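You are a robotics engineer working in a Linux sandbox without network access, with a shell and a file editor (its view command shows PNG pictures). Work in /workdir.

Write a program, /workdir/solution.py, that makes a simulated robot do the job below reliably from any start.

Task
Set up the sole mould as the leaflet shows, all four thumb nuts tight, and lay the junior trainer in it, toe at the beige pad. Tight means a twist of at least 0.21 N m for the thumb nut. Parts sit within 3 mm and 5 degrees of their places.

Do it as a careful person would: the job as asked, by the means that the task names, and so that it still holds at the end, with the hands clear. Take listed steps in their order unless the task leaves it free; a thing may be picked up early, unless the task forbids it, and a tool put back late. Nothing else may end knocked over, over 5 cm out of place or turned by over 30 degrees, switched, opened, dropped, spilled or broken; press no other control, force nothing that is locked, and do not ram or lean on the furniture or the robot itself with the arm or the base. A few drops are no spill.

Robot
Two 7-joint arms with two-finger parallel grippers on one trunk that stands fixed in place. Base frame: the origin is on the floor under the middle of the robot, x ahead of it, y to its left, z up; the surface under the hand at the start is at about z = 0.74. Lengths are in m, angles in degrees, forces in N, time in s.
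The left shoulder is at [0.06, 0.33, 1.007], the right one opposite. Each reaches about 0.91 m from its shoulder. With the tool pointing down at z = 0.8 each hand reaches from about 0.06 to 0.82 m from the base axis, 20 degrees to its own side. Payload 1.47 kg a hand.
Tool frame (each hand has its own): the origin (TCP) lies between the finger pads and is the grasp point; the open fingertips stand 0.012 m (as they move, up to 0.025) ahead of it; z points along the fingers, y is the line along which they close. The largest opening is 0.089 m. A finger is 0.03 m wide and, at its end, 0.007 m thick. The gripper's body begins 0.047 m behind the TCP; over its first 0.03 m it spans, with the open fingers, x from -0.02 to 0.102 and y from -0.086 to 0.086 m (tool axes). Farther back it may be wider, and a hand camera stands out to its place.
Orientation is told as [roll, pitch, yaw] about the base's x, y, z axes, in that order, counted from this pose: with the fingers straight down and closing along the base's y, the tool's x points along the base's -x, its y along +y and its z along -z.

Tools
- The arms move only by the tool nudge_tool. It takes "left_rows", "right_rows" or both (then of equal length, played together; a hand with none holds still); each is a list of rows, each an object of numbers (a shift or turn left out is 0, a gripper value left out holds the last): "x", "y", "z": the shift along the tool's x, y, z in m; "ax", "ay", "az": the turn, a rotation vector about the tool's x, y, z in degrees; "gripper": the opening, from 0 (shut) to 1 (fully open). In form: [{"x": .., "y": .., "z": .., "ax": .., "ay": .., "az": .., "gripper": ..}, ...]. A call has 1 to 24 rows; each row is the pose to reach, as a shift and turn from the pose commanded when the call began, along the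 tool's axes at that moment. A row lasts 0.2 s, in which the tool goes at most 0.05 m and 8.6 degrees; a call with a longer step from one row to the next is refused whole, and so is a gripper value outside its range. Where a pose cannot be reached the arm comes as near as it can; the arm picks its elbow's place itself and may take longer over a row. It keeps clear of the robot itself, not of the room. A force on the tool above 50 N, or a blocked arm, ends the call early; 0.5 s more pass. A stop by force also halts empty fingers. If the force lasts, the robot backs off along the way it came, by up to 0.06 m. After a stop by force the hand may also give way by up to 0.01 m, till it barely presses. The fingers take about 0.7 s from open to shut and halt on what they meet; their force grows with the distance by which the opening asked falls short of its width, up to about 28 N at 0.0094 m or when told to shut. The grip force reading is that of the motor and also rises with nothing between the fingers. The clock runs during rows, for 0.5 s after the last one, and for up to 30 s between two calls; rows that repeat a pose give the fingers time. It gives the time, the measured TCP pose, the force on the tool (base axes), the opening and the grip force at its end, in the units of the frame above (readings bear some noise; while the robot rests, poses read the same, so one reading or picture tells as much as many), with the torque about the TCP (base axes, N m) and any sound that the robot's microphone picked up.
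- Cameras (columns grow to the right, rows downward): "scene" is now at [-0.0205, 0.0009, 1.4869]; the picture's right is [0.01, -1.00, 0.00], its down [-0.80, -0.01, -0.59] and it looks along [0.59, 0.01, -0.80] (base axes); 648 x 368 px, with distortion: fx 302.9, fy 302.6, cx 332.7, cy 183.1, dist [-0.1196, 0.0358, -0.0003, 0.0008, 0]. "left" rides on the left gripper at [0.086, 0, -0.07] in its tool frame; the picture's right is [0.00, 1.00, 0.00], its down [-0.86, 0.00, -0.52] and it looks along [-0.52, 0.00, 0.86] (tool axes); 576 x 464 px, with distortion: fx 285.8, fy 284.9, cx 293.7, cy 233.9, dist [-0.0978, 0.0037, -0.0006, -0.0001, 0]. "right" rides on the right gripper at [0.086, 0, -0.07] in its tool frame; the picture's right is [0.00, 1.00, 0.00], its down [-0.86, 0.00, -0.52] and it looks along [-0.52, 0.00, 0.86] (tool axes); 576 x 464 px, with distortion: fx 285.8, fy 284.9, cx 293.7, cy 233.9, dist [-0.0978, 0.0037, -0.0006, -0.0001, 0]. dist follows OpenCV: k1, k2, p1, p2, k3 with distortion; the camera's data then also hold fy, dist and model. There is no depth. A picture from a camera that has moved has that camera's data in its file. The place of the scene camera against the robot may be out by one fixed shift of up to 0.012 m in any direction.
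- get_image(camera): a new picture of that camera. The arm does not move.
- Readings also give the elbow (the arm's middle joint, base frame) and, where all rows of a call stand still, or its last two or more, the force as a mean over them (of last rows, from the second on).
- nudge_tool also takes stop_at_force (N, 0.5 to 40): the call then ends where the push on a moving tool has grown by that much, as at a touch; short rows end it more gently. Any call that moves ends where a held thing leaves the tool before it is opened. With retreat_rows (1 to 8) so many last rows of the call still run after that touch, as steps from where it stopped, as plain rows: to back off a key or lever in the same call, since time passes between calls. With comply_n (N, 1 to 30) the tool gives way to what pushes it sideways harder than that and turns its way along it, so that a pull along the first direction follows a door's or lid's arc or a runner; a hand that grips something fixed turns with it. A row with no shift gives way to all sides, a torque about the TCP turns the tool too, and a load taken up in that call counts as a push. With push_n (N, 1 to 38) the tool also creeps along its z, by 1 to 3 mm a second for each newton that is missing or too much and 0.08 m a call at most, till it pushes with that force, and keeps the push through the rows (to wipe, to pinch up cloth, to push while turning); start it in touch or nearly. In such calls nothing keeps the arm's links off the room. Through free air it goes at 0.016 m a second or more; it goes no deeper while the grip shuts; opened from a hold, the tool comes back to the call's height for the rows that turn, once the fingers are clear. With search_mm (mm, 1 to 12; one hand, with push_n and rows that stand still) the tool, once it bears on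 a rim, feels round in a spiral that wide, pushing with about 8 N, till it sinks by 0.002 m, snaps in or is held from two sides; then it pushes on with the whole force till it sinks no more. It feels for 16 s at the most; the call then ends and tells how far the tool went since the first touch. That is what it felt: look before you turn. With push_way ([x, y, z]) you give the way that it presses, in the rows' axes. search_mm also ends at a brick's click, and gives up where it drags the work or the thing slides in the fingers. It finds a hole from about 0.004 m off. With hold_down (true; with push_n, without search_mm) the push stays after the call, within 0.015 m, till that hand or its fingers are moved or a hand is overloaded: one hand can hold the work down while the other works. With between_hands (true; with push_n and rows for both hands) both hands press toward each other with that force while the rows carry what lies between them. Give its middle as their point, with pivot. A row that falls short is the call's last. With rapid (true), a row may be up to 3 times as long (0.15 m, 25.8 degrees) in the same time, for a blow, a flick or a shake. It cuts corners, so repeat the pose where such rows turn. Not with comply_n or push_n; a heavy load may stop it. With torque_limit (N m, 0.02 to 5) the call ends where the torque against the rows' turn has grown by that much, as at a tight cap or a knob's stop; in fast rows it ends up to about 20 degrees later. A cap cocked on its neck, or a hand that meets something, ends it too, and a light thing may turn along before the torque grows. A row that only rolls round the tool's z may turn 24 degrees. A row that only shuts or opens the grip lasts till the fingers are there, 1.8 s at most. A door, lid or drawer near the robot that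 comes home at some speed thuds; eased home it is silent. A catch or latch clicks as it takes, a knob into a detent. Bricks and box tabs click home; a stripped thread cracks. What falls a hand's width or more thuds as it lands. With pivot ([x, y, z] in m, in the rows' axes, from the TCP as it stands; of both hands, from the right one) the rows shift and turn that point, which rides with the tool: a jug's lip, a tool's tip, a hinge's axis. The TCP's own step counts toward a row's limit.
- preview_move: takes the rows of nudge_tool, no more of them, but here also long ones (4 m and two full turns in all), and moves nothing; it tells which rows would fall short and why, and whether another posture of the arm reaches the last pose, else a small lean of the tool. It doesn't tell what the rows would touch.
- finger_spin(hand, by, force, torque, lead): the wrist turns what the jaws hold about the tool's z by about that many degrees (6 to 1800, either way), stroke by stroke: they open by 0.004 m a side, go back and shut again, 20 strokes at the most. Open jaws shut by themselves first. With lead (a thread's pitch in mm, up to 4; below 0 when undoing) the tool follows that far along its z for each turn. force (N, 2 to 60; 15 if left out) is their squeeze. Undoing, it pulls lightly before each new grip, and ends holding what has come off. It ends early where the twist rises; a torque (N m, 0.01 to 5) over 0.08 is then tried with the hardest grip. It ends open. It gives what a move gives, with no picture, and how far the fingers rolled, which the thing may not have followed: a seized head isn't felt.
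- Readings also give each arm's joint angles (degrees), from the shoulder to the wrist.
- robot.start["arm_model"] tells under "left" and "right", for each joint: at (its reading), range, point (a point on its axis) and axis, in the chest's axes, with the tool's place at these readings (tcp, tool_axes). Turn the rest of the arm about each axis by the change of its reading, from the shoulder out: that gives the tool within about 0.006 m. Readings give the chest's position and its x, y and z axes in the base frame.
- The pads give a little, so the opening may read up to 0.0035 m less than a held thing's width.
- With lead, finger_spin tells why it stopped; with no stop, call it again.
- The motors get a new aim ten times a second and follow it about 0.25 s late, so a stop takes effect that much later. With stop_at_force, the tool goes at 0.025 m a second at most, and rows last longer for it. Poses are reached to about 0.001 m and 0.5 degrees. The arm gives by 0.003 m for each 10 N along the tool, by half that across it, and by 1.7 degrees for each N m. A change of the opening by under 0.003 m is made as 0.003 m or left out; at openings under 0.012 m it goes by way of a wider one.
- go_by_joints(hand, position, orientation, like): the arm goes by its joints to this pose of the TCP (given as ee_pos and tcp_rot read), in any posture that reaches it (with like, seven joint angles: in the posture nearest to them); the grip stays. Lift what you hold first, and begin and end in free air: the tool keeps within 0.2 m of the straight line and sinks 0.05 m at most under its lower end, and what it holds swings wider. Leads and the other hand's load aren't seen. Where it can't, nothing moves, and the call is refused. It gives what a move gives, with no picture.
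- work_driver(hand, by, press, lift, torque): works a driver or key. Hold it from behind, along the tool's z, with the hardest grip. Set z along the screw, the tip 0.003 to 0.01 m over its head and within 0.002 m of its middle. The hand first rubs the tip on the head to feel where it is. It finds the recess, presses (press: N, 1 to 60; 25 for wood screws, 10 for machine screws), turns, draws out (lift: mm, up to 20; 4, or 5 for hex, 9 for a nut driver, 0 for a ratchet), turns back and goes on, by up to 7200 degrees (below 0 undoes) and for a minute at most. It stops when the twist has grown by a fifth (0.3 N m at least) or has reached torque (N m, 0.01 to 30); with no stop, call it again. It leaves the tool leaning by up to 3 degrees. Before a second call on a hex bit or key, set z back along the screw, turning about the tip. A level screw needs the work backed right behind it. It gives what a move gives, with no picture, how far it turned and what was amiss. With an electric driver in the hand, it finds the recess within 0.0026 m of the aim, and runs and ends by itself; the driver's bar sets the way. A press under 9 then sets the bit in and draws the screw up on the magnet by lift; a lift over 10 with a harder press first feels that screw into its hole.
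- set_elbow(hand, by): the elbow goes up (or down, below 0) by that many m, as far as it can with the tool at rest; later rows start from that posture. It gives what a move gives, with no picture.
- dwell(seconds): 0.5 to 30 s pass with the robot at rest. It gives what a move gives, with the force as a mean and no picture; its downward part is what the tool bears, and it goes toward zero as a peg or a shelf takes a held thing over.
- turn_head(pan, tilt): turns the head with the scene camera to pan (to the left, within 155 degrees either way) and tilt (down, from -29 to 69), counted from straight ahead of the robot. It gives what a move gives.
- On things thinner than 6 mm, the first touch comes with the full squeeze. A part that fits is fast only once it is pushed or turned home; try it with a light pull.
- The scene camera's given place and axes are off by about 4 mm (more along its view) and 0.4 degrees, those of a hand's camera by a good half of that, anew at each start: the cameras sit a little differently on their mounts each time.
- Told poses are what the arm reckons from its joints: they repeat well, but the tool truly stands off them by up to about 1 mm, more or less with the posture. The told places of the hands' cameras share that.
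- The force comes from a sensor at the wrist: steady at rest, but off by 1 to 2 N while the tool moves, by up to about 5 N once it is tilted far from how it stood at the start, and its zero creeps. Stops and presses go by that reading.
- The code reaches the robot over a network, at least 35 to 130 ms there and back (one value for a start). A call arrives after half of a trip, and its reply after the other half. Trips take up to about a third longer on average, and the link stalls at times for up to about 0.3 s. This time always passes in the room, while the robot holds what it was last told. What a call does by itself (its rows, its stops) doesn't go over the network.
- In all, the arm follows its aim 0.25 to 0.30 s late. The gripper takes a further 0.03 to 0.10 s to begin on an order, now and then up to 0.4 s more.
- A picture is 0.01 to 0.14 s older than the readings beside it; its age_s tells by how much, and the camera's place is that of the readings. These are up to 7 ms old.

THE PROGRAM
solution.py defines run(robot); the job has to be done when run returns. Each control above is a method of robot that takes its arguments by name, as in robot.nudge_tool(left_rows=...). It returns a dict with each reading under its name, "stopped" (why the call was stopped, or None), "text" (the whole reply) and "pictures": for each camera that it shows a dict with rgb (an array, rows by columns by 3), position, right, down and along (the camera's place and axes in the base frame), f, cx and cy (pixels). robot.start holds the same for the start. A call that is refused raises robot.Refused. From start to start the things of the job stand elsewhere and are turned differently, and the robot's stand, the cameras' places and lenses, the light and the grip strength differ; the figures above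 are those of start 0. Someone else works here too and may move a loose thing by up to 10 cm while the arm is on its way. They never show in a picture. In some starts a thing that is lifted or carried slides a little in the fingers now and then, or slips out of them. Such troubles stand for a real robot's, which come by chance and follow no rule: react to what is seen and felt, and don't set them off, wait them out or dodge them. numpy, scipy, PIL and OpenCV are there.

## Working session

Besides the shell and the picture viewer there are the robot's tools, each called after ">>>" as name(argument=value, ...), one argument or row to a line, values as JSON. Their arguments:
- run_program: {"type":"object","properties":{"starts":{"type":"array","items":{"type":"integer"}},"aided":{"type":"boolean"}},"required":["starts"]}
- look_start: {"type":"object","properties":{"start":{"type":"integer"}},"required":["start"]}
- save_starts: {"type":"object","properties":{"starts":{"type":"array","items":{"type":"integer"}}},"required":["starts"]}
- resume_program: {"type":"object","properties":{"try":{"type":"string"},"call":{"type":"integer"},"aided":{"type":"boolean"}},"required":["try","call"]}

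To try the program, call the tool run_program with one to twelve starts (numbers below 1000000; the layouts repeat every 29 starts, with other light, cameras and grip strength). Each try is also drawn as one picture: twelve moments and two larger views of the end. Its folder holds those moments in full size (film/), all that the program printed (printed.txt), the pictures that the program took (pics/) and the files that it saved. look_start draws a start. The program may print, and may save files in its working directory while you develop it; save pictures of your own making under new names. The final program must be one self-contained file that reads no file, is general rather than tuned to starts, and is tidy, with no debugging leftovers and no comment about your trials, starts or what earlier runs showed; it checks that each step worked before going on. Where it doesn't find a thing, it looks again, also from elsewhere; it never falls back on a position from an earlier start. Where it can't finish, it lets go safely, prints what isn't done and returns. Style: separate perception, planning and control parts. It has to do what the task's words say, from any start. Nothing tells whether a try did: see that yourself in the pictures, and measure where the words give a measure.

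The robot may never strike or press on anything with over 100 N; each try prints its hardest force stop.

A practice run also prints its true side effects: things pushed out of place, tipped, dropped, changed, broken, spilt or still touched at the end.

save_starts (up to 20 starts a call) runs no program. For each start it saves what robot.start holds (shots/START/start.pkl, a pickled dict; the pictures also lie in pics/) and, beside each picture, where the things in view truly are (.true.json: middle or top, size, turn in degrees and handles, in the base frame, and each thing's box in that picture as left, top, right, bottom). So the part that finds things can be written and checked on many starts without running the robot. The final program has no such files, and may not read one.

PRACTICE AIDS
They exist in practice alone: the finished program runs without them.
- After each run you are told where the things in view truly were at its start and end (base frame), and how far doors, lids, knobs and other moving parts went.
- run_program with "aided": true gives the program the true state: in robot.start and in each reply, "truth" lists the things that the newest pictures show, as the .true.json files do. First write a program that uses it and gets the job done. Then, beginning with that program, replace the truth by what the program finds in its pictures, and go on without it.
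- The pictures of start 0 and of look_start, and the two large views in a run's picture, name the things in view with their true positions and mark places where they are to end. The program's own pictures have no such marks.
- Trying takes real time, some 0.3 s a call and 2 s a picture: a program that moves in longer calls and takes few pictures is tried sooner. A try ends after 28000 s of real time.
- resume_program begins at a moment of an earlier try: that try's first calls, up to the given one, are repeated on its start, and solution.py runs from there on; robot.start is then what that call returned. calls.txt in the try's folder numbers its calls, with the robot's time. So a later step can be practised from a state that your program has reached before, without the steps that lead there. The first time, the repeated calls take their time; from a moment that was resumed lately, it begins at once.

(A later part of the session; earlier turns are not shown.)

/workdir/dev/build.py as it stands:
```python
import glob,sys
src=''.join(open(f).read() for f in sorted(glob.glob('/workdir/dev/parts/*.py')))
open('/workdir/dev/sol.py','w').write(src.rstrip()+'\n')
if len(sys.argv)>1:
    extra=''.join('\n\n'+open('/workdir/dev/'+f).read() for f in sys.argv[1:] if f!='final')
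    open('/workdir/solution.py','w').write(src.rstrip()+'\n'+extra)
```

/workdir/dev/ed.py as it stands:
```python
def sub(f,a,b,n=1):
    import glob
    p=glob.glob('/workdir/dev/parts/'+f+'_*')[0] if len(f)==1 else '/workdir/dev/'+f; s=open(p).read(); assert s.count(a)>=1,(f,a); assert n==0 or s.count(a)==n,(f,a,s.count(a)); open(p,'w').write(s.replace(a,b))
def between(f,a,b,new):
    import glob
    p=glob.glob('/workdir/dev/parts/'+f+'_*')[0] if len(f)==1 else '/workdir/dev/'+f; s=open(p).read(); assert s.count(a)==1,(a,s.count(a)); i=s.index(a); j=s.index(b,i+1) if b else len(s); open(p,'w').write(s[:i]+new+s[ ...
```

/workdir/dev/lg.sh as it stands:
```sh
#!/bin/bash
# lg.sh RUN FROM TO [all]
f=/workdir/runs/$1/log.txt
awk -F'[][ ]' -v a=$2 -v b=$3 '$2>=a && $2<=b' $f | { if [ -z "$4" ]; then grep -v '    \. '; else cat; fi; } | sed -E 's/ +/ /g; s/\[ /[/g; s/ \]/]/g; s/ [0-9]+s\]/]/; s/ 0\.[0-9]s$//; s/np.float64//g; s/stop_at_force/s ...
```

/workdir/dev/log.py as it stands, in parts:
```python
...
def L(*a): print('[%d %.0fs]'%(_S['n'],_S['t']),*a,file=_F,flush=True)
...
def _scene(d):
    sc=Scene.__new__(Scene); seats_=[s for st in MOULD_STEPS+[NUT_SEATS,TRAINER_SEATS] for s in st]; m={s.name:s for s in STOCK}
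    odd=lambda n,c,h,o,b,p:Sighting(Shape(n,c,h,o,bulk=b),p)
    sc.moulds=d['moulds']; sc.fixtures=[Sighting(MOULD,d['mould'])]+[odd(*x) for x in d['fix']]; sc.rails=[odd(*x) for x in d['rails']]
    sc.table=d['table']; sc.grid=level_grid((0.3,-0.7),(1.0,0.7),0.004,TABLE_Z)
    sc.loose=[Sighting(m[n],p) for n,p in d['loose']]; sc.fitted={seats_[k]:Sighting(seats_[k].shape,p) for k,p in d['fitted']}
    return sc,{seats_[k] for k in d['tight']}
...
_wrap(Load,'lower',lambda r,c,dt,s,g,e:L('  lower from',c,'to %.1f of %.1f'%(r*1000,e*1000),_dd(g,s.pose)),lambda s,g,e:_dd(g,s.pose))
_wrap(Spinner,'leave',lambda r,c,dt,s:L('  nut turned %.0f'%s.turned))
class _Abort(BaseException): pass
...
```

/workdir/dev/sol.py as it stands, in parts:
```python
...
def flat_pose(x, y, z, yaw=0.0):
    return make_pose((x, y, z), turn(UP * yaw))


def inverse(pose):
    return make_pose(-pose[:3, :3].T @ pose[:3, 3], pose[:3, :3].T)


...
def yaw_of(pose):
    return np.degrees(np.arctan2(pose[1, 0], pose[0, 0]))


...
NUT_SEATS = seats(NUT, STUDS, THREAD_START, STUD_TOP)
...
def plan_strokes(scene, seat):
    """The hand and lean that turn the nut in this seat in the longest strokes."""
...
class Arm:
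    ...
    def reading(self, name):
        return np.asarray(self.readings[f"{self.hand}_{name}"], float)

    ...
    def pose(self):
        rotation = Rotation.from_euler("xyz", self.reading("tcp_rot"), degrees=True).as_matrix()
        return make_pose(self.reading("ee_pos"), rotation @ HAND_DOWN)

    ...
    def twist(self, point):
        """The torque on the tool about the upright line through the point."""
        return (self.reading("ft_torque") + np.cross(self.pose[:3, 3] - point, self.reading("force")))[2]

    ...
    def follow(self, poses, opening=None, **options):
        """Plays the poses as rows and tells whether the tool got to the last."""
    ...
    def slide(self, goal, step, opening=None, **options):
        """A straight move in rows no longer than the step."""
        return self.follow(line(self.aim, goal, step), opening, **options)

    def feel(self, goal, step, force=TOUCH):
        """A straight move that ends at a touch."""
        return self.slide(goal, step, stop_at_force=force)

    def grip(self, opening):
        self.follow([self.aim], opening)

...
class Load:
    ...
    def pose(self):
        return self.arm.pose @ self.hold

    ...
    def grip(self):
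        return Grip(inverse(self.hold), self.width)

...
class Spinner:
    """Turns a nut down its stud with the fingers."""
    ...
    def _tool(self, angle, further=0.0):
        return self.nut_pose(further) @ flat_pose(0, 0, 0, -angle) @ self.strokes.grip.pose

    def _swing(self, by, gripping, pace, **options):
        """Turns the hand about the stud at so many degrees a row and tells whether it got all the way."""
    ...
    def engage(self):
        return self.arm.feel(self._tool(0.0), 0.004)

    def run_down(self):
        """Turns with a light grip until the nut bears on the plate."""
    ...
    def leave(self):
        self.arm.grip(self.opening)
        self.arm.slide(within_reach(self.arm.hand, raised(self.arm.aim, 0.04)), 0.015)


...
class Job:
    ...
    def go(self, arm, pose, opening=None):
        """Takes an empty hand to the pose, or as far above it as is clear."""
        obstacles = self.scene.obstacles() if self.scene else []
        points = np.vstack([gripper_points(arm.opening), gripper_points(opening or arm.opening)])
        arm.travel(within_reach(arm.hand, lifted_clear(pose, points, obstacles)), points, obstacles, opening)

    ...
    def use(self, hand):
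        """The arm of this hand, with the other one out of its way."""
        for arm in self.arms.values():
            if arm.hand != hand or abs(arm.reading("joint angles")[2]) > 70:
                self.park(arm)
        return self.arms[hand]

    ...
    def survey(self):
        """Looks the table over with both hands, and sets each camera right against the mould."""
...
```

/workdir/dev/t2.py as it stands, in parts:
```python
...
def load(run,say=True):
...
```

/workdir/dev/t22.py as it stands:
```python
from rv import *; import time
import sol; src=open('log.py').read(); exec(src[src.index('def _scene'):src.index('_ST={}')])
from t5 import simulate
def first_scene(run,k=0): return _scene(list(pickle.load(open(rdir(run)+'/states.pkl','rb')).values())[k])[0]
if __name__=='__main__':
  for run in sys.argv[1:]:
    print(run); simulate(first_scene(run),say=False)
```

View /workdir/tmp/a.png

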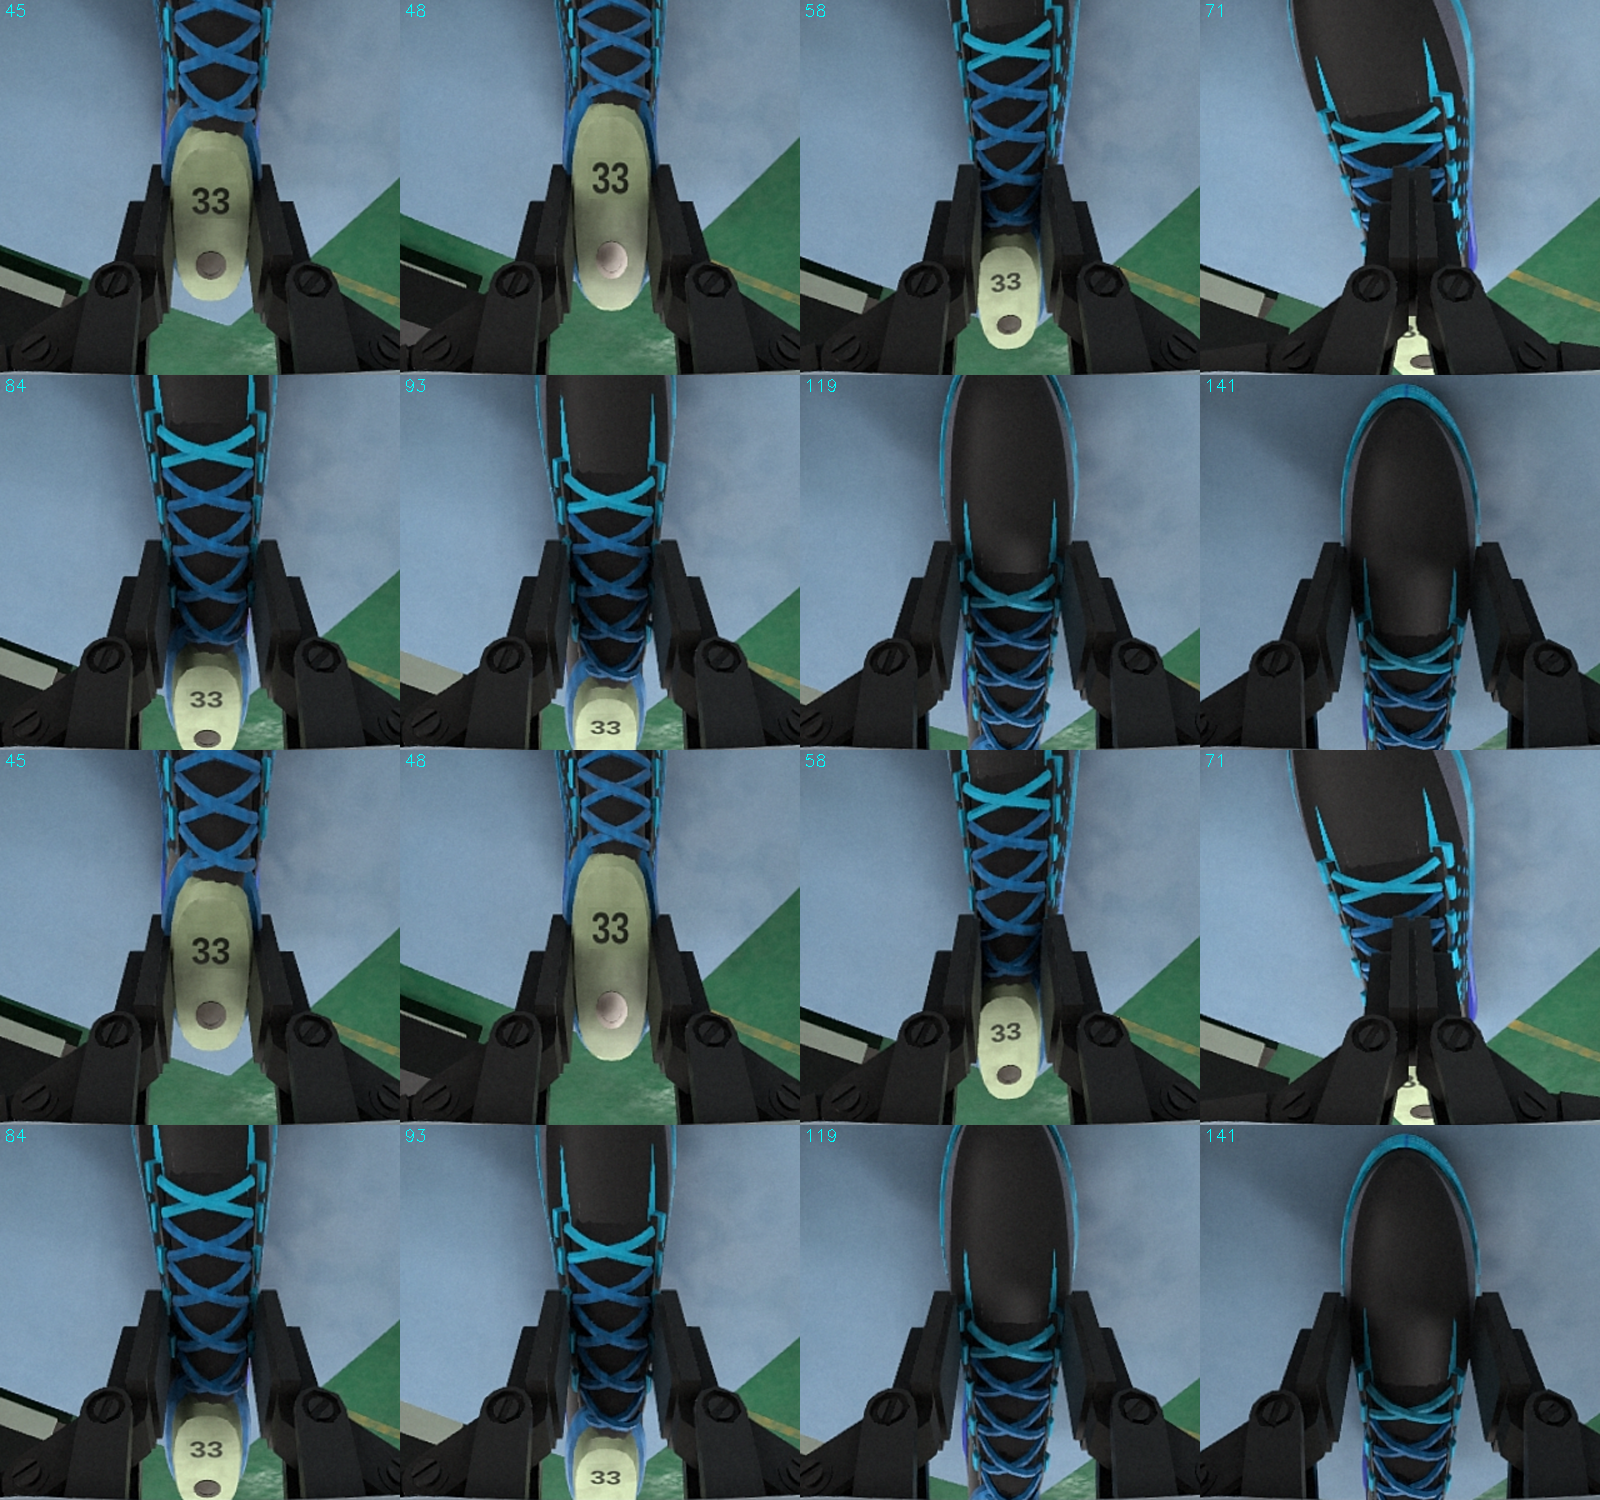

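```bash
cd /workdir/dev; sed -i '1s/.*/from t22 import *; from t22 import _scene/' t33.py; rm ../tmp/a.png; python3 t33.py 011_start3 136 "wall block" && cp ../tmp/a.png ../tmp/b.png &&  python3 t33.py 011_start8 310 "heel clamp plate" && python3 -c "
import cv2,numpy as np
cv2.imwrite('/workdir/tmp/a.png',np.vstack([cv2.imread('/workdir/tmp/b.png'),cv2.imread('/workdir/tmp/a.png')]))"
```

```text
136 [748.9    6.79 740.  ] 8.155486248764658 0.005767416221824693
left 142
   ((np.float64(0.0), 'mould base'), np.float64(57.3), 40, 36, [0.0, 16.0])
   ((np.float64(0.0), 'mould base'), np.float64(57.3), 40, 36, [0.0, 2.0])
   ((np.float64(0.0), 'mould base'), np.float64(57.3), -40, 36, [-0.0, 16.0])
   ((np.float64(0.0), 'mould base'), np.float64(57.3), -40, 36, [-0.0, 2.0])
   ((np.float64(0.0), 'mould base'), np.float64(51.0), 48, 24, [0.0, 17.0])
right 124
   ((np.float64(0.0), 'mould base'), np.float64(60.2), 55, -36, [0.0, 17.0])
   ((np.float64(0.0), 'mould base'), np.float64(60.2), 55, -36, [0.0, 1.0])
   ((np.float64(0.0), 'mould base'), np.float64(58.7), 48, -36, [0.0, 17.0])
   ((np.float64(0.0), 'mould base'), np.float64(58.7), 48, -36, [0.0, 1.0])
   ((np.float64(0.0), 'mould base'), np.float64(57.3), 40, -36, [0.0, 16.0])
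310 [577.85 628.27 738.52] 9.94650978325864 0.30549079499730014
left 130
   ((np.float64(3.4), 'heel clamp plate'), np.float64(1.5), 24, 0, [-2.0, -24.0])
   ((np.float64(3.4), 'heel clamp plate'), np.float64(1.5), -24, 0, [2.0, -24.0])
   ((np.float64(3.4), 'heel clamp plate'), np.float64(1.5), -24, 0, [-2.0, -24.0])
   ((np.float64(2.6), 'heel clamp plate'), np.float64(0.0), 0, 0, [-0.0, -23.0])
   ((np.float64(1.1), 'beige toe pad'), np.float64(68.5), 40, 24, [49.0, 50.0])
right 0
```

View /workdir/tmp/a.png

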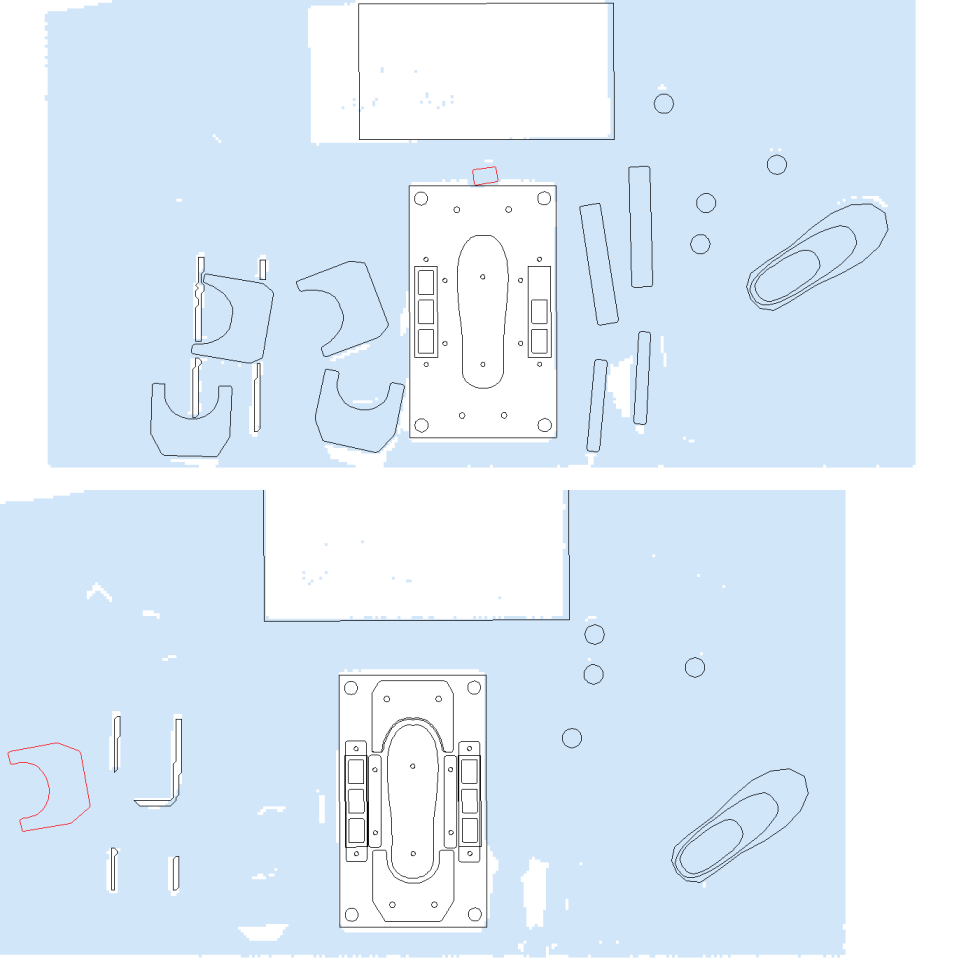

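```bash
cd /workdir/dev; python3 - <<'E'
import json
d=json.load(open('/workdir/shots/3/pics/000_scene.true.json'))
print([t['centre'] for t in (d if isinstance(d,list) else d.get('things',d)) if t['name']=='wall block'])
E
grep -h -E "nut turned|STROKES" ../runs/011_start*/log.txt | sed -E 's/ +/ /g; s/^\[[0-9]+ [0-9]+s\]//; s/np.int64//g; s/np.float64//g; s/ [0-9.]+s$//' | paste - - | awk '{printf "%s;", $0} END{print ""}' | sed 's/STROKES//g; s/nut turned//g'; n=$(grep "nut turned" ../runs/011_start20/log.txt | tail -1 | sed -E 's/^\[([0-9]+).*/\1/'); W=170 ./lg.sh 011_start20 $((n-12)) $n all; grep -h "has been moved" ../runs/01[01]_*/log.txt | wc -l
```

```text
[[0.534, 0.478, 0.752], [0.749, 0.006, 0.752], [0.689, 0.179, 0.752], [0.696, 0.449, 0.752], [0.694, 0.279, 0.752], [0.778, 0.399, 0.752]]
  ('left', 0, (120), (270))	  2199;  ('left', 8, (60), (150))	  2318;  ('left', 0, (105), (270))	  2196;  ('left', 0, (90), (270))	  2286;  ('left', 0, (120), (270))	  2430;  ('left', 0, (120), (270))	  2674;  ('left', 0, (105), (270))	  2320;  ('left', 0, (105), (270))	  2503;  ('left', 0, (120), (270))	  2200;  ('right', 0, (165), (270))	  2215;  ('left', 0, (90), (270))	  2217;  ('left', 0, (90), (270))	  2248;  ('left', 16, (45), (120))	  2215;  ('left', 24, (30), (90))	  2292;  ('left', 0, (105), (270))	  2197;  ('left', 0, (105), (270))	  2282;  ('left', 24, (45), (120))	  3494;  ('left', 0, (120), (270))	  2219;  ('right', 8, (105), (150))	  2226;  ('left', 0, (90), (270))	  2218;  ('left', 0, (90), (270))	  2235;  ('left', 0, (120), (270))	  2211;  ('right', 0, (165), (270))	  3719;  ('left', 0, (90), (270))	  2267;  ('left', 0, (90), (270))	  2360;  ('left', 0, (120), (270))	  2275;  ('right', 0, (165), (270))	  2221;  ('left', 0, (90), (270))	  2232;  ('left', 0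, (90), (270))	  2246;  ('left', 0, (120), (270))	  2189;  ('left', 0, (120), (270))	  2339;  ('left', 0, (105), (270))	  2173;  ('left', 0, (105), (270))	  2161;
[532] . l 9 {'rapid': False} [743.5 43.1 837.2] F [0.9, 0.6, 0.2] T [-0.12, 0.13, 0.02] w 0.0357 0.1 j [24 56 8 59 -32 57 75] 
[533] . l 1 [743.8 42.8 837.6] F [1.7, -0.1, 0.1] T [-0.2, 0.04, -0.05] w 0.0271 20.9 j [24 56 8 59 -32 56 75] 
[534] . l 21 {'rapid': False, 'torque_limit': 0.321740054012525} [744.3 50.2 837.9] F [1.1, 1.0, 0.0] T [-0.11, 0.14, -0.1] w 0.0271 20.9 j [0 51 30 79 -32 34 10] 
[535] . l 1 [744.3 50.2 837.9] F [0.9, 0.4, 0.0] T [-0.09, 0.14, -0.05] w 0.0357 0.1 j [0 51 30 79 -32 34 10] 
[536] . l 9 {'rapid': False} [744.5 43. 837.6] F [1.0, 0.5, -0.1] T [-0.09, 0.12, 0.03] w 0.0357 0.0 j [25 56 5 59 -30 56 74] 
[537] . l 1 [744.5 42.9 838.] F [0.7, 0.7, 0.8] T [-0.04, 0.13, 0.0] w 0.0271 20.8 j [25 56 5 59 -30 56 74] 
[538] . l 21 {'rapid': False, 'torque_limit': 0.2822464945144548} [744.1 50.2 837.9] F [0.6, 0.3, 0.4] T [-0.12, 0.12, -0.05] w 0.0271 20.9 j [1 51 29 78 -32 34 10] 
[539] . l 1 [744.1 50.2 837.8] F [1.1, 0.3, 0.1] T [-0.05, 0.15, -0.05] w 0.0357 0.0 j [1 51 29 78 -32 34 10] 
[540] . l 9 {'rapid': False} [743.7 43.3 837.8] F [1.2, 0.4, -0.1] T [-0.08, 0.16, 0.04] w 0.0357 0.0 j [24 56 7 59 -31 56 74] 
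[541] . l 1 [743.8 42.8 837.8] F [1.1, -0.9, 1.8] T [-0.06, 0.14, 0.02] w 0.0271 21.2 j [24 56 7 59 -31 56 74] 
[542] . l 21 {'rapid': False, 'torque_limit': 0.26118462112360175} [744.2 50.5 837.5] F [0.0, 0.4, 0.3] T [-0.06, 0.17, 0.05] w 0.0271 21.6 j [1 51 29 78 -31 34 10] 
[543] . l 1 [744.3 50.5 837.5] F [1.2, 0.3, 0.0] T [-0.06, 0.15, -0.06] w 0.0357 0.2 j [1 51 29 78 -31 34 10] 
[544] . l 3 [744.3 50.7 877.1] F [1.6, 0.4, 0.0] T [-0.08, 0.19, -0.07] w 0.0357 0.1 j [0 47 31 78 -29 38 8] 
[544] nut turned 3494
28
```

```bash
cd /workdir/dev; for s in 0 13; do n=$(grep "nut turned" ../runs/011_start$s/log.txt | head -1 | sed -E 's/^\[([0-9]+).*/\1/'); W=150 ./lg.sh 011_start$s $((n-11)) $n all | sed -E 's/ j \[[^]]*\]//'; done
```

```text
[414] . l 1 [700.2 98.4 834.6] F [-0.4, 0.0, 0.5] T [-0.01, 0.01, 0.05] w 0.0273 13.5 
[415] . l 14 {'rapid': True, 'torque_limit': 0.1} [700.1 98.7 834.6] F [-0.8, 1.1, 0.0] T [0.0, 0.03, 0.09] w 0.0273 13.8 S
[416] . l 1 [700.3 98.4 834.7] F [0.4, 0.0, 0.0] T [0.0, 0.05, 0.02] w 0.0357 0.1 
[417] . l 1 {'rapid': True} [700.2 97.4 834.6] F [0.2, 0.2, -0.1] T [-0.03, 0.03, 0.01] w 0.0357 0.0 
[418] . l 1 [700.6 97.7 834.5] F [1.8, 0.4, 0.2] T [-0.05, -0.01, 0.02] w 0.0273 28.1 
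[419] . l 21 {'rapid': False, 'torque_limit': 0.3} [700.2 98.1 834.6] F [0.4, 0.5, 0.4] T [0.0, 0.0, -0.13] w 0.0273 27.6 S
[420] . l 1 [700.1 98. 834.6] F [0.1, 0.1, 0.2] T [-0.01, 0.0, 0.02] w 0.0357 0.1 
[421] . l 1 {'rapid': True} [700.2 98.1 834.7] F [0.0, 0.0, -0.1] T [0.0, -0.01, 0.01] w 0.0357 0.0 
[422] . l 1 [700.2 98.1 834.6] F [0.0, -0.1, 0.1] T [-0.01, -0.01, 0.04] w 0.0273 28.3 
[423] . l 21 {'rapid': False, 'torque_limit': 0.3} [700.5 98.3 834.6] F [0.5, 0.3, 1.2] T [0.08, 0.18, 0.06] w 0.0273 27.6 S
[424] . l 1 [700.5 98.3 834.5] F [0.3, -0.2, 0.1] T [0.03, 0.03, 0.02] w 0.0357 0.1 
[425] . l 3 [700. 98.4 874.5] F [0.2, 0.0, 0.0] T [0.0, 0.01, 0.01] w 0.0357 0.1 
[425] nut turned 2199
[425] STROKES ('left', 8, np.int64(60), np.int64(150))
[475] . l 1 [747.8 92.9 837.3] F [-0.7, 0.4, 0.4] T [-0.1, -0.08, -0.04] w 0.0272 17.0 
[476] . l 17 {'rapid': False, 'torque_limit': 0.1} [746.4 94.5 837.5] F [-1.4, 0.8, 0.8] T [-0.03, -0.04, -0.13] w 0.0269 17.2 j [7 54 25 65 -38 56 61
[477] . l 1 [746.4 94.4 837.4] F [-0.4, 0.7, 0.2] T [-0.11, -0.05, -0.02] w 0.0355 0.0 
[478] . l 1 {'rapid': False} [746.5 94.5 837.5] F [-0.3, 0.3, 0.2] T [-0.05, -0.04, -0.01] w 0.0355 0.1 
[479] . l 1 [746.4 94.5 837.6] F [-0.3, 0.3, 0.1] T [-0.09, -0.03, -0.01] w 0.0269 28.6 
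[480] . l 21 {'rapid': False, 'torque_limit': 0.30003} [746.2 95.4 837.4] F [-2.1, 0.6, 2.5] T [0.0, -0.02, -0.09] w 0.0272 27.7 j [4 53 27 68 -38 53 
[481] . l 1 [746.2 95.4 837.4] F [-0.3, 0.5, 0.1] T [-0.08, -0.03, -0.03] w 0.0355 0.1 
[482] . l 5 {'rapid': False} [747.5 93. 837.3] F [-0.3, 0.4, 0.0] T [-0.07, -0.03, -0.01] w 0.0355 0.0 
[483] . l 1 [747.3 92.9 837.3] F [-0.6, 0.8, 0.2] T [-0.09, 0.01, -0.01] w 0.0272 27.8 
[484] . l 21 {'rapid': False, 'torque_limit': 0.3027208970805946} [746.4 94.5 837.3] F [-1.4, 1.2, 0.5] T [-0.2, -0.06, -0.05] w 0.0272 28.0 j [8 53 2
[485] . l 1 [746.4 94.5 837.4] F [-0.4, 0.3, 0.0] T [-0.05, -0.05, -0.01] w 0.0355 0.1 
[486] . l 3 [746.3 94.8 877.] F [-0.5, 0.6, -0.2] T [-0.09, -0.08, -0.03] w 0.0355 0.0 
[486] nut turned 2215
[486] STROKES ('left', 24, np.int64(30), np.int64(90))
```

```bash
cd /workdir/dev; n=$(grep "STROKES" ../runs/011_start20/log.txt | tail -1 | sed -E 's/^\[([0-9]+).*/\1/'); W=250 ./lg.sh 011_start20 $((n-8)) 530 all | grep -E "torque_limit|rest|lower|held|saf" | sed -E 's/ j \[[^]]*\]//; s/.rapid.: False, .torque_limit.: //; s/STOP.*/STOP/; s/^(\[[0-9]+\]) \. l/\1/' | cut -c1-130; grep -h "has been moved" ../runs/01[01]_*/log.txt | sed -E 's/.*MISHAP//' | sort | uniq -c; grep -c "has been moved" ../runs/011_*/log.txt
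```

```text
[397] held thumb nut sup 0.95 shown 0.69 [-0.03 0.] d(tool) [-0.06 -0.02 -0.06] [0.01 -0.02 -0.03] vs truth [295.18 7.64 17.86] 16
[399] . r 6 {'saf': 4.5} [745.7 43.8 844.9] F [-0.5, -1.2, -0.3] T [0.14, -0.05, 0.07] w 0.0276 21.2 STOP
[399] lower from [1.33 0.64 13.94] [0.11 -0.02 -0.23] to 0.5 of 7.5 [0.98 0.17 0.45] [0.16 -0.11 -0.23]
[400] held thumb nut sup 0.98 shown 0.69 [-0.03 0.] d(tool) [-0.04 -0.06 -0.05] [-0.02 -0.02 0.04] vs truth [294.68 7.29 -0.54] 16
[403] rest thumb nut sup 0.95 shown 1.00 d [0.55 -0.11 0.01] [0. 0.01 0.08] goal vs truth [293.72 7.1 -0.99] 161.1 tilt 0
[406] 7 {'saf': 4.5} [745.3 41.3 845.8] F [0.4, 0.6, -0.6] T [-0.08, 0.02, 0.0] w 0.0352 0.0 
[410] 16 {0.1} [748.5 55. 845.8] F [4.2, 2.1, -0.4] T [-0.14, 0.06, 0.0] w 0.0269 11.4 
[414] 17 {0.1} [748.7 53.9 845.3] F [4.2, -0.1, -0.4] T [-0.05, 0.01, 0.0] w 0.0271 12.2 
[418] 16 {0.1} [748.8 54.6 844.1] F [0.5, 2.4, -0.4] T [-0.08, 0.08, -0.07] w 0.0271 13.2 
[422] 17 {0.1} [748.8 54.2 844.4] F [1.7, 0.8, -0.2] T [-0.04, 0.02, -0.04] w 0.0271 12.7 
[426] 17 {0.1} [748.7 54.4 844.1] F [1.2, 0.3, 1.4] T [-0.12, 0.06, -0.02] w 0.0271 12.7 
[430] 17 {0.1} [748.7 54. 843.6] F [4.8, 0.1, 0.2] T [-0.09, 0.1, -0.01] w 0.0271 11.6 
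[434] 16 {0.1} [748.8 54.4 842.8] F [1.5, 0.9, -0.6] T [-0.11, 0.04, -0.06] w 0.0271 13.1 
[438] 17 {0.1} [748.8 54.3 842.3] F [2.0, 1.1, -0.5] T [-0.05, 0.06, -0.04] w 0.0271 12.3 
[442] 16 {0.1} [748.8 53.8 842.9] F [4.8, 0.3, 1.2] T [-0.08, 0.04, -0.01] w 0.0271 12.5 
[446] 16 {0.1} [748.8 54. 841.1] F [4.0, 0.9, -0.5] T [-0.1, 0.02, 0.0] w 0.0271 12.2 
[450] 17 {0.1} [748.7 54.1 841.5] F [4.8, 0.1, 1.0] T [-0.07, 0.02, 0.01] w 0.0271 11.9 
[454] 16 {0.1} [748.8 54.4 841.1] F [3.6, 1.0, 0.8] T [-0.05, 0.07, -0.04] w 0.0271 12.2 
[458] 17 {0.1} [748.9 53.9 840.9] F [4.5, 0.3, 1.3] T [-0.09, 0.04, -0.05] w 0.0271 11.9 
[462] 17 {0.1} [748.7 54.7 840.] F [0.9, 2.8, 1.2] T [-0.05, 0.06, -0.06] w 0.0271 12.3 
[466] 17 {0.1} [748.8 53.6 839.9] F [4.6, 0.2, -0.4] T [-0.1, -0.04, 0.0] w 0.0271 11.9 
[470] 16 {0.1} [748.7 53.8 839.3] F [4.9, 0.4, -0.5] T [-0.06, 0.13, -0.02] w 0.0271 12.9 
[474] 17 {0.1} [749. 54.1 838.7] F [4.5, -0.3, -0.3] T [-0.03, 0.06, -0.02] w 0.0271 12.0 
[478] 16 {0.1} [749. 54. 838.7] F [3.9, 0.1, -0.4] T [-0.11, 0.0, -0.02] w 0.0271 12.4 
[482] 17 {0.1} [748.7 54.4 838.3] F [0.7, 2.5, 1.6] T [-0.11, 0.14, 0.01] w 0.0271 11.0 
[486] 17 {0.1} [748.9 54.5 837.8] F [1.4, 2.6, -0.2] T [-0.03, 0.12, 0.04] w 0.0271 10.7 
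[490] 17 {0.1} [749. 54.3 838.1] F [1.3, 1.8, 1.3] T [-0.13, 0.09, -0.05] w 0.0281 11.7 
[494] 16 {0.1} [748.6 54.7 838.] F [1.4, 2.7, 0.9] T [-0.08, 0.11, -0.11] w 0.0281 12.4 
[498] 17 {0.1} [748.6 55.1 838.3] F [1.7, 2.4, 0.8] T [-0.09, 0.1, -0.09] w 0.0281 13.2 
[502] 17 {0.1} [748.8 54.3 838.1] F [2.7, 1.0, -0.4] T [-0.05, 0.13, -0.03] w 0.0281 12.6 
[506] 17 {0.1} [749. 53.9 838.3] F [3.9, 1.4, 0.5] T [-0.08, 0.12, -0.06] w 0.0281 12.4 
[510] 17 {0.1} [744.1 42.8 837.8] F [1.1, 0.3, 1.3] T [-0.03, 0.13, -0.03] w 0.0271 11.7 STOP
[514] 21 {0.3} [744.5 50.3 837.6] F [1.1, 0.9, -0.2] T [-0.04, 0.12, -0.03] w 0.0271 21.2 
[518] 21 {0.3} [744. 50.4 837.5] F [0.7, -0.2, -0.2] T [-0.01, 0.14, 0.01] w 0.0271 20.7 
[522] 21 {0.29997572656595867} [744. 50.4 837.7] F [-0.3, 0.6, 1.4] T [-0.08, 0.14, -0.08] w 0.0271 20.7 
[526] 21 {0.28} [744.1 50.3 837.6] F [-0.2, -0.5, 0.7] T [0.02, 0.06, -0.11] w 0.0271 21.2 
[530] 21 {0.26} [744.3 50.3 837.7] F [1.8, 1.2, 0.1] T [-0.17, 0.2, -0.01] w 0.0271 20.8 
      2     raise Mishap(f"the {thing.shape.name} has been moved")
     19  the junior trainer has been moved
      2  the slotted cover has been moved
      3  the sole pad has been moved
      2  the wall block has been moved
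../runs/011_start0/log.txt:0
../runs/011_start10/log.txt:0
../runs/011_start11/log.txt:2
../runs/011_start13/log.txt:0
../runs/011_start20/log.txt:1
../runs/011_start3/log.txt:0
../runs/011_start4/log.txt:1
../runs/011_start6/log.txt:0
../runs/011_start7/log.txt:0
../runs/011_start8/log.txt:0
```

```bash
cd /workdir/dev; cat > mkres.py <<'E'
# mkres.py RUN N : writes res.py, which restores the scene saved at or before call N in place of the survey
import sys,pickle,zlib,base64
ST=pickle.load(open(f'/workdir/runs/{sys.argv[1]}/states.pkl','rb')); k=max(x for x in ST if x<=int(sys.argv[2])); print('state of call',k)
open('res.py','w').write('''_RES=_pk.loads(_z.decompress(_b64.b64decode(%r)))
def _restore(self):
    self.scene,self.tight=_scene(_RES)
    for h,a in self.arms.items(): a.mount,a.table_colour=_RES['arms'][h]
Job.survey=_restore
'''%base64.b64encode(zlib.compress(pickle.dumps(ST[k]))))
E
python3 mkres.py 011_start20 510; cat > x_nut.py <<'E'
def _curve(sp,tag,steps=14,by=2.5):
    arm=sp.arm; P=sp.stud[:3,3]
    def tw(n):
        v=[]
        for _ in range(n): arm.follow([arm.aim]); v.append(arm.twist(P))
        return np.mean(v)
    arm.grip(sp.opening); sp._swing(-30*((sp.angle+5)//30),gripping=False,pace=20)
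    idle=tw(4); arm.grip(0); out=[(0,round(idle-tw(2),3),round(arm.opening*1000,1))]; a0=sp.angle
    for k in range(steps):
        arm.follow([sp._tool(a0+(k+1)*by)]); sp.angle=a0+(k+1)*by
        out.append((round(-yaw_of(inverse(sp.stud)@arm.pose@inverse(sp.strokes.grip.pose))-a0,1),round(idle-tw(3),3),round(arm.opening*1000,1)))
    L('CURVE',tag,'force',arm.reading('finger_force'),' '.join('%s:%s/%s'%o for o in out))
def _do(self):
    self.survey()
    arm=self.arms['left']; seat=NUT_SEATS[0]; st=plan_strokes(self.scene,seat)
    stud=self.scene.moulds['left']@seat.pose@flat_pose(0,0,0,st.heading)
    sp=Spinner(arm,stud,st,st.grip.width+0.008); sp.turned=3014
    sp.angle=-yaw_of(inverse(stud)@arm.aim@inverse(st.grip.pose))
    _curve(sp,'lean a'); _curve(sp,'lean b'); sp.leave()
    seat=NUT_SEATS[2]; st=plan_strokes(self.scene,seat); arm=self.use(st.hand)
    stud=self.scene.moulds[arm.hand]@seat.pose@flat_pose(0,0,0,st.heading)
    self.go(arm,stud@st.grip.pose,st.grip.width+0.008)
    sp=Spinner(arm,stud,st,st.grip.width+0.008); sp.engage(); L('down',sp.run_down(),sp.turned)
    _curve(sp,'plumb a'); _curve(sp,'plumb b')
    arm.grip(sp.opening); sp._swing(-30*((sp.angle+5)//30),gripping=False,pace=20); sp._swing(120,gripping=False,pace=20)
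    for tq in (0.21,0.25,0.3,0.5):
        arm.readings=arm.robot.finger_spin(hand=arm.hand,by=90,force=60,torque=tq); arm.aim=arm.pose
        L('SPIN',tq,arm.readings['text'][:420].replace('\n',' '))
    L('after',-yaw_of(inverse(stud)@arm.aim@inverse(st.grip.pose)),sp.angle)
    sp.angle=(-yaw_of(inverse(stud)@arm.aim@inverse(st.grip.pose)))%360
    _curve(sp,'plumb c')
    sp.leave()
Job.do=_do
Job.left_to_do=lambda s:[]
E
python3 build.py log.py res.py x_nut.py
```

```text
state of call 403
```

>>> resume_program(
  try="011_start20",
  call=510,
  aided=true,
)

```text
start 20: the program ran to its end; ended at 1344 s after 375 calls; force stops 0; side effects: none; picture: runs/016_start20/film.png
truly, at the start (base frame, m): brown sole pad middle [0.529, -0.289, 0.745], turned -90.0 degrees; wall block middle [0.744, 0.32, 0.752], turned -135.0 degrees; wall block middle [0.765, 0.207, 0.752], turned -138.0 degrees; wall block middle [0.856, 0.384, 0.752], turned 103.0 degrees; wall block middle [0.85, 0.292, 0.752], turned 115.0 degrees; wall block middle [0.504, 0.517, 0.752], turned 142.0 degrees; wall block middle [0.742, 0.531, 0.752], turned 121.0 degrees; slotted cover middle [0.723, -0.14, 0.744], turned 93.0 degrees; slotted cover middle [0.71, -0.216, 0.744], turned -93.0 degrees; yellow side pad middle [0.471, -0.122, 0.765], turned 70.0 degrees; yellow side pad middle [0.53, -0.196, 0.765], turned -75.0 degrees; grey heel pad middle [0.469, 0.205, 0.761], turned 154.0 degrees; beige toe pad middle [0.671, 0.21, 0.761], turned 92.0 degrees; heel clamp plate middle [0.491, 0.367, 0.755], turned -74.0 degrees; toe clamp plate middle [0.611, 0.413, 0.755], turned -76.0 degrees; junior trainer middle [0.598, -0.47, 0.791], turned 162.0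 degrees
truly, at the end (base frame, m): brown sole pad middle [0.606, 0.01, 0.763], turned -90.0 degrees; wall block middle [0.646, 0.091, 0.77], turned -90.0 degrees; wall block middle [0.563, 0.091, 0.77], turned -90.0 degrees; wall block middle [0.563, -0.071, 0.77], turned 90.0 degrees; wall block middle [0.648, -0.071, 0.77], turned 90.0 degrees; wall block middle [0.606, 0.091, 0.77], turned 90.0 degrees; wall block middle [0.605, -0.071, 0.77], turned 90.0 degrees; slotted cover middle [0.723, -0.14, 0.744], turned 93.0 degrees; slotted cover middle [0.71, -0.216, 0.744], turned -93.0 degrees; yellow side pad middle [0.606, 0.063, 0.783], turned 90.0 degrees; yellow side pad middle [0.605, -0.044, 0.783], turned -90.0 degrees; grey heel pad middle [0.484, 0.01, 0.779], turned -90.0 degrees; beige toe pad middle [0.726, 0.011, 0.779], turned -90.0 degrees; heel clamp plate middle [0.484, 0.01, 0.803], turned -90.0 degrees; toe clamp plate middle [0.727, 0.011, 0.803], turned -90.0 degrees; junior trainer middle [0.598, -0.47, 0.791], turned 162.0 degrees
The mould is set up and the trainer lies in it.
t=1344 calls 375 cpu 3 []
```

```bash
cd /workdir/dev; grep -E "CURVE|SPIN|\] (down|after)" ../runs/016_start20/log.txt | sed -E 's/ +/ /g' | cut -c1-520
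```

```text
[65 984s] CURVE lean a force 20.6 0:0.033/27.1 2.2:-0.057/27.1 4.5:-0.168/27.1 7.6:-0.098/27.6 9.8:-0.136/27.6 12.4:-0.068/28.1 15.0:-0.05/28.1 17.4:-0.009/28.1 19.9:0.015/28.1 22.5:0.041/27.6 24.6:0.077/27.6 27.7:0.115/27.6 30.0:0.117/27.1 32.0:-0.005/27.1 34.6:-0.103/27.1
[130 1036s] CURVE lean b force 21.0 0:-0.112/27.1 2.0:-0.155/27.6 5.0:-0.103/27.6 7.3:-0.083/28.1 9.9:-0.088/28.1 12.6:-0.045/28.1 14.6:-0.016/28.1 17.6:-0.001/28.1 20.1:-0.014/28.1 22.2:-0.007/28.1 25.2:-0.026/28.1 27.4:0.049/27.6 30.2:0.072/27.6 32.6:0.132/27.1 34.5:0.079/27.1
[170 1127s] down True 2186.228630468295
[235 1179s] CURVE plumb a force 20.9 0:-0.036/27.1 2.6:-0.042/27.1 4.9:-0.063/27.1 7.2:-0.066/27.1 9.5:-0.053/27.1 12.1:-0.178/27.6 14.6:-0.131/27.6 17.3:-0.131/27.6 20.0:-0.088/28.1 22.3:-0.092/28.1 25.2:-0.095/28.1 27.6:0.005/27.6 29.7:-0.042/27.6 32.8:0.041/27.1 34.7:-0.041/27.1
[300 1232s] CURVE plumb b force 20.8 0:-0.012/27.1 2.4:-0.049/27.1 5.1:-0.014/27.1 7.5:-0.026/27.1 9.9:-0.022/27.1 12.8:-0.021/26.9 15.0:-0.03/26.9 17.3:-0.01/27.1 20.1:-0.021/27.1 22.5:-0.019/27.1 25.0:-0.012/27.1 27.6:-0.018/27.1 29.9:0.012/26.9 32.4:-0.024/26.9 34.5:-0.023/26.9
[304 1249s] SPIN 0.21 time: 1249.3 left_ee_pos: [0.4495, 0.0429, 0.8315] left_tcp_rot: [0.0, -1.1, 158.6] left_force: [1.1, 0.3, -0.3] left_mean force: [1.12, 0.23, -0.26] left_ft_torque: [-0.02, 0.15, 0.04] left_gripper_width: 0.0412 left_finger_force: 0.1 left_joint angles: [13.5, 15.5, 23.5, 122.8, -8.4, 44.3, 21.0] left_elbow: [0.1759, 0.281, 1.2759] right_ee_pos: [0.5123, -0.5602, 1.0324] right_tcp_rot: [-0.1, 0.0, 153.3] right_force
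[305 1258s] SPIN 0.25 time: 1258.1 left_ee_pos: [0.4592, 0.0465, 0.8319] left_tcp_rot: [1.0, -0.1, 68.5] left_force: [0.8, 0.3, -0.2] left_mean force: [1.03, -0.01, -0.2] left_ft_torque: [-0.04, 0.12, 0.03] left_gripper_width: 0.0412 left_finger_force: 0.1 left_joint angles: [5.0, 17.6, 31.5, 121.3, -12.7, 45.3, -67.0] left_elbow: [0.1889, 0.2909, 1.2728] right_ee_pos: [0.5123, -0.5602, 1.0324] right_tcp_rot: [-0.1, 0.0, 153.3] right_forc
[306 1267s] SPIN 0.3 time: 1266.9 left_ee_pos: [0.4652, 0.038, 0.8318] left_tcp_rot: [0.0, 1.4, -21.4] left_force: [1.2, 0.2, -0.4] left_mean force: [0.75, -0.01, -0.14] left_ft_torque: [-0.02, 0.17, 0.04] left_gripper_width: 0.0412 left_finger_force: 0.1 left_joint angles: [-7.4, 23.6, 45.7, 118.2, -22.2, 48.3, -150.0] left_elbow: [0.215, 0.3119, 1.2609] right_ee_pos: [0.5123, -0.5601, 1.0324] right_tcp_rot: [-0.1, 0.0, 153.3] right_for
[307 1282s] SPIN 0.5 time: 1282.3 left_ee_pos: [0.4647, 0.0336, 0.8329] left_tcp_rot: [-0.5, 0.6, -50.4] left_force: [0.8, 0.1, -0.4] left_mean force: [0.68, -0.15, -0.52] left_ft_torque: [-0.01, 0.12, 0.04] left_gripper_width: 0.0412 left_finger_force: 0.0 left_joint angles: [-12.1, 26.0, 51.5, 118.0, -26.6, 49.0, -175.6] left_elbow: [0.223, 0.323, 1.2563] right_ee_pos: [0.5123, -0.5602, 1.0324] right_tcp_rot: [-0.1, 0.0, 153.3] right_f
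[307 1282s] after -24.494592317067287 125.30764140399226
[372 1338s] CURVE plumb c force 20.7 0:-0.052/27.1 1.5:-0.16/27.1 5.0:-0.156/27.6 7.3:-0.183/27.6 9.9:-0.092/28.1 12.4:-0.134/28.1 14.8:-0.098/28.1 17.5:-0.042/28.1 19.9:0.009/27.6 22.3:-0.001/27.6 24.9:0.013/27.1 27.0:-0.057/27.1 29.4:-0.11/26.9 32.3:-0.256/27.1 34.8:-0.198/27.6
```

```bash
cd /workdir/dev; for s in 0 3 4 6 7 8 10 11 13 20; do grep -E "torque_limit': 0\.(3|2)" ../runs/011_start$s/log.txt | sed -E 's/.* w [0-9.]+ ([0-9.]+) j.*\](.*)/\1\2/; s/STOP.*/S/' | tr -d ' ' | tr '\n' ' '; echo; done; grep -m1 "torque_limit': 0.3" ../runs/011_start0/log.txt | sed 's/.*STOP//'; python3 - <<'E'
from ed import *
between('x_nut.py',"    _curve(sp,'lean a')","Job.do=_do",'''    sp.leave()
    def txt(r): return {k:v for k,v in r.items() if k not in ('text','pictures','truth') and not k.startswith(('left_','right_','chest','head'))}, r['text'][r['text'].index('head pan'):][:500].replace('\\n',' | ')
    for k,tq in ((2,0.21),(3,0.4)):
        seat=NUT_SEATS[k]; st=plan_strokes(self.scene,seat); arm=self.use(st.hand)
        stud=self.scene.moulds[arm.hand]@seat.pose@flat_pose(0,0,0,st.heading)
        self.go(arm,stud@flat_pose(0,0,0,-120)@st.grip.pose,st.grip.width+0.008)
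        arm.feel(stud@flat_pose(0,0,0,-120)@st.grip.pose,0.004)
        for i in range(5):
            arm.readings=r=arm.robot.finger_spin(hand=arm.hand,by=1200,lead=1.25,torque=tq); arm.aim=arm.pose
            L('SPIN',tq,arm.pose[:3,3]*1000,*txt(r))
            if arm.pose[2,3]<0.8345 and i>=2: break
        sp=Spinner(arm,stud,st,st.grip.width+0.008); sp.turned=2300
        sp.angle=(-yaw_of(inverse(stud)@arm.aim@inverse(st.grip.pose)))%360
        arm.slide(sp._tool(sp.angle),0.004)
        _curve(sp,'reverse',12,-1.5)
        sp.leave()
''')
sub('x_nut.py',"arm.grip(sp.opening); sp._swing(-30*((sp.angle+5)//30),gripping=False,pace=20)\n    idle","arm.grip(sp.opening)\n    idle")
E
python3 build.py log.py res.py x_nut.py
```

```text
27.6S 27.6S 28.0S 27.9 27.7S 28.2S 28.2S 28.5 27.4S 27.5S 
24.8S 24.5S 24.6S 24.7S 25.4S 25.2S 24.5S 24.2S 
23.5S 24.1S 23.7S 23.4S 23.7S 24.2 24.2S 23.8S 24.0 23.8S 
22.5S 22.7 23.2S 22.6S 23.0S 23.2S 23.2S 22.5S 23.0S 

27.8S 28.0S 27.8 27.9S 28.1S 27.6S 27.9S 27.6S 27.9S 
24.1S 24.0 24.4 23.2S 23.9S 23.9S 23.6S 24.0 23.9 23.6S 23.6 23.9 23.9 23.8S 24.3 24.4S 
28.7S 28.3S 27.9S 28.2S 27.9S 27.7S 27.4S 27.8S 
27.7S 28.0S 27.9S 28.0 27.8S 27.4S 28.0S 27.8S 27.6S 
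21.2 20.7 20.7 21.2 20.8 20.9 20.9 21.6 
 stopped in row 5 (left hand): the torque grew by the amount asked; the commanded pose is now the measured one 
```

>>> resume_program(
  try="011_start20",
  call=510,
  aided=true,
)

```text
start 20: the program ran to its end; ended at 1389 s after 132 calls; force stops 0; side effects: none; picture: runs/017_start20/film.png
truly, at the start (base frame, m): brown sole pad middle [0.529, -0.289, 0.745], turned -90.0 degrees; wall block middle [0.744, 0.32, 0.752], turned -135.0 degrees; wall block middle [0.765, 0.207, 0.752], turned -138.0 degrees; wall block middle [0.856, 0.384, 0.752], turned 103.0 degrees; wall block middle [0.85, 0.292, 0.752], turned 115.0 degrees; wall block middle [0.504, 0.517, 0.752], turned 142.0 degrees; wall block middle [0.742, 0.531, 0.752], turned 121.0 degrees; slotted cover middle [0.723, -0.14, 0.744], turned 93.0 degrees; slotted cover middle [0.71, -0.216, 0.744], turned -93.0 degrees; yellow side pad middle [0.471, -0.122, 0.765], turned 70.0 degrees; yellow side pad middle [0.53, -0.196, 0.765], turned -75.0 degrees; grey heel pad middle [0.469, 0.205, 0.761], turned 154.0 degrees; beige toe pad middle [0.671, 0.21, 0.761], turned 92.0 degrees; heel clamp plate middle [0.491, 0.367, 0.755], turned -74.0 degrees; toe clamp plate middle [0.611, 0.413, 0.755], turned -76.0 degrees; junior trainer middle [0.598, -0.47, 0.791], turned 162.0 degrees
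truly, at the end (base frame, m): brown sole pad middle [0.606, 0.01, 0.763], turned -90.0 degrees; wall block middle [0.646, 0.091, 0.77], turned -90.0 degrees; wall block middle [0.563, 0.091, 0.77], turned -90.0 degrees; wall block middle [0.563, -0.071, 0.77], turned 90.0 degrees; wall block middle [0.648, -0.071, 0.77], turned 90.0 degrees; wall block middle [0.606, 0.091, 0.77], turned 90.0 degrees; wall block middle [0.605, -0.071, 0.77], turned 90.0 degrees; slotted cover middle [0.723, -0.14, 0.744], turned 93.0 degrees; slotted cover middle [0.71, -0.216, 0.744], turned -93.0 degrees; yellow side pad middle [0.606, 0.063, 0.783], turned 90.0 degrees; yellow side pad middle [0.605, -0.044, 0.783], turned -90.0 degrees; grey heel pad middle [0.484, 0.01, 0.779], turned -90.0 degrees; beige toe pad middle [0.726, 0.011, 0.779], turned -90.0 degrees; heel clamp plate middle [0.484, 0.009, 0.803], turned -90.0 degrees; toe clamp plate middle [0.727, 0.011, 0.803], turned -90.0 degrees; junior trainer middle [0.598, -0.47, 0.791], turned 162.0 degrees
The mould is set up and the trainer lies in it.
t=1389 calls 132 cpu 4 []
```

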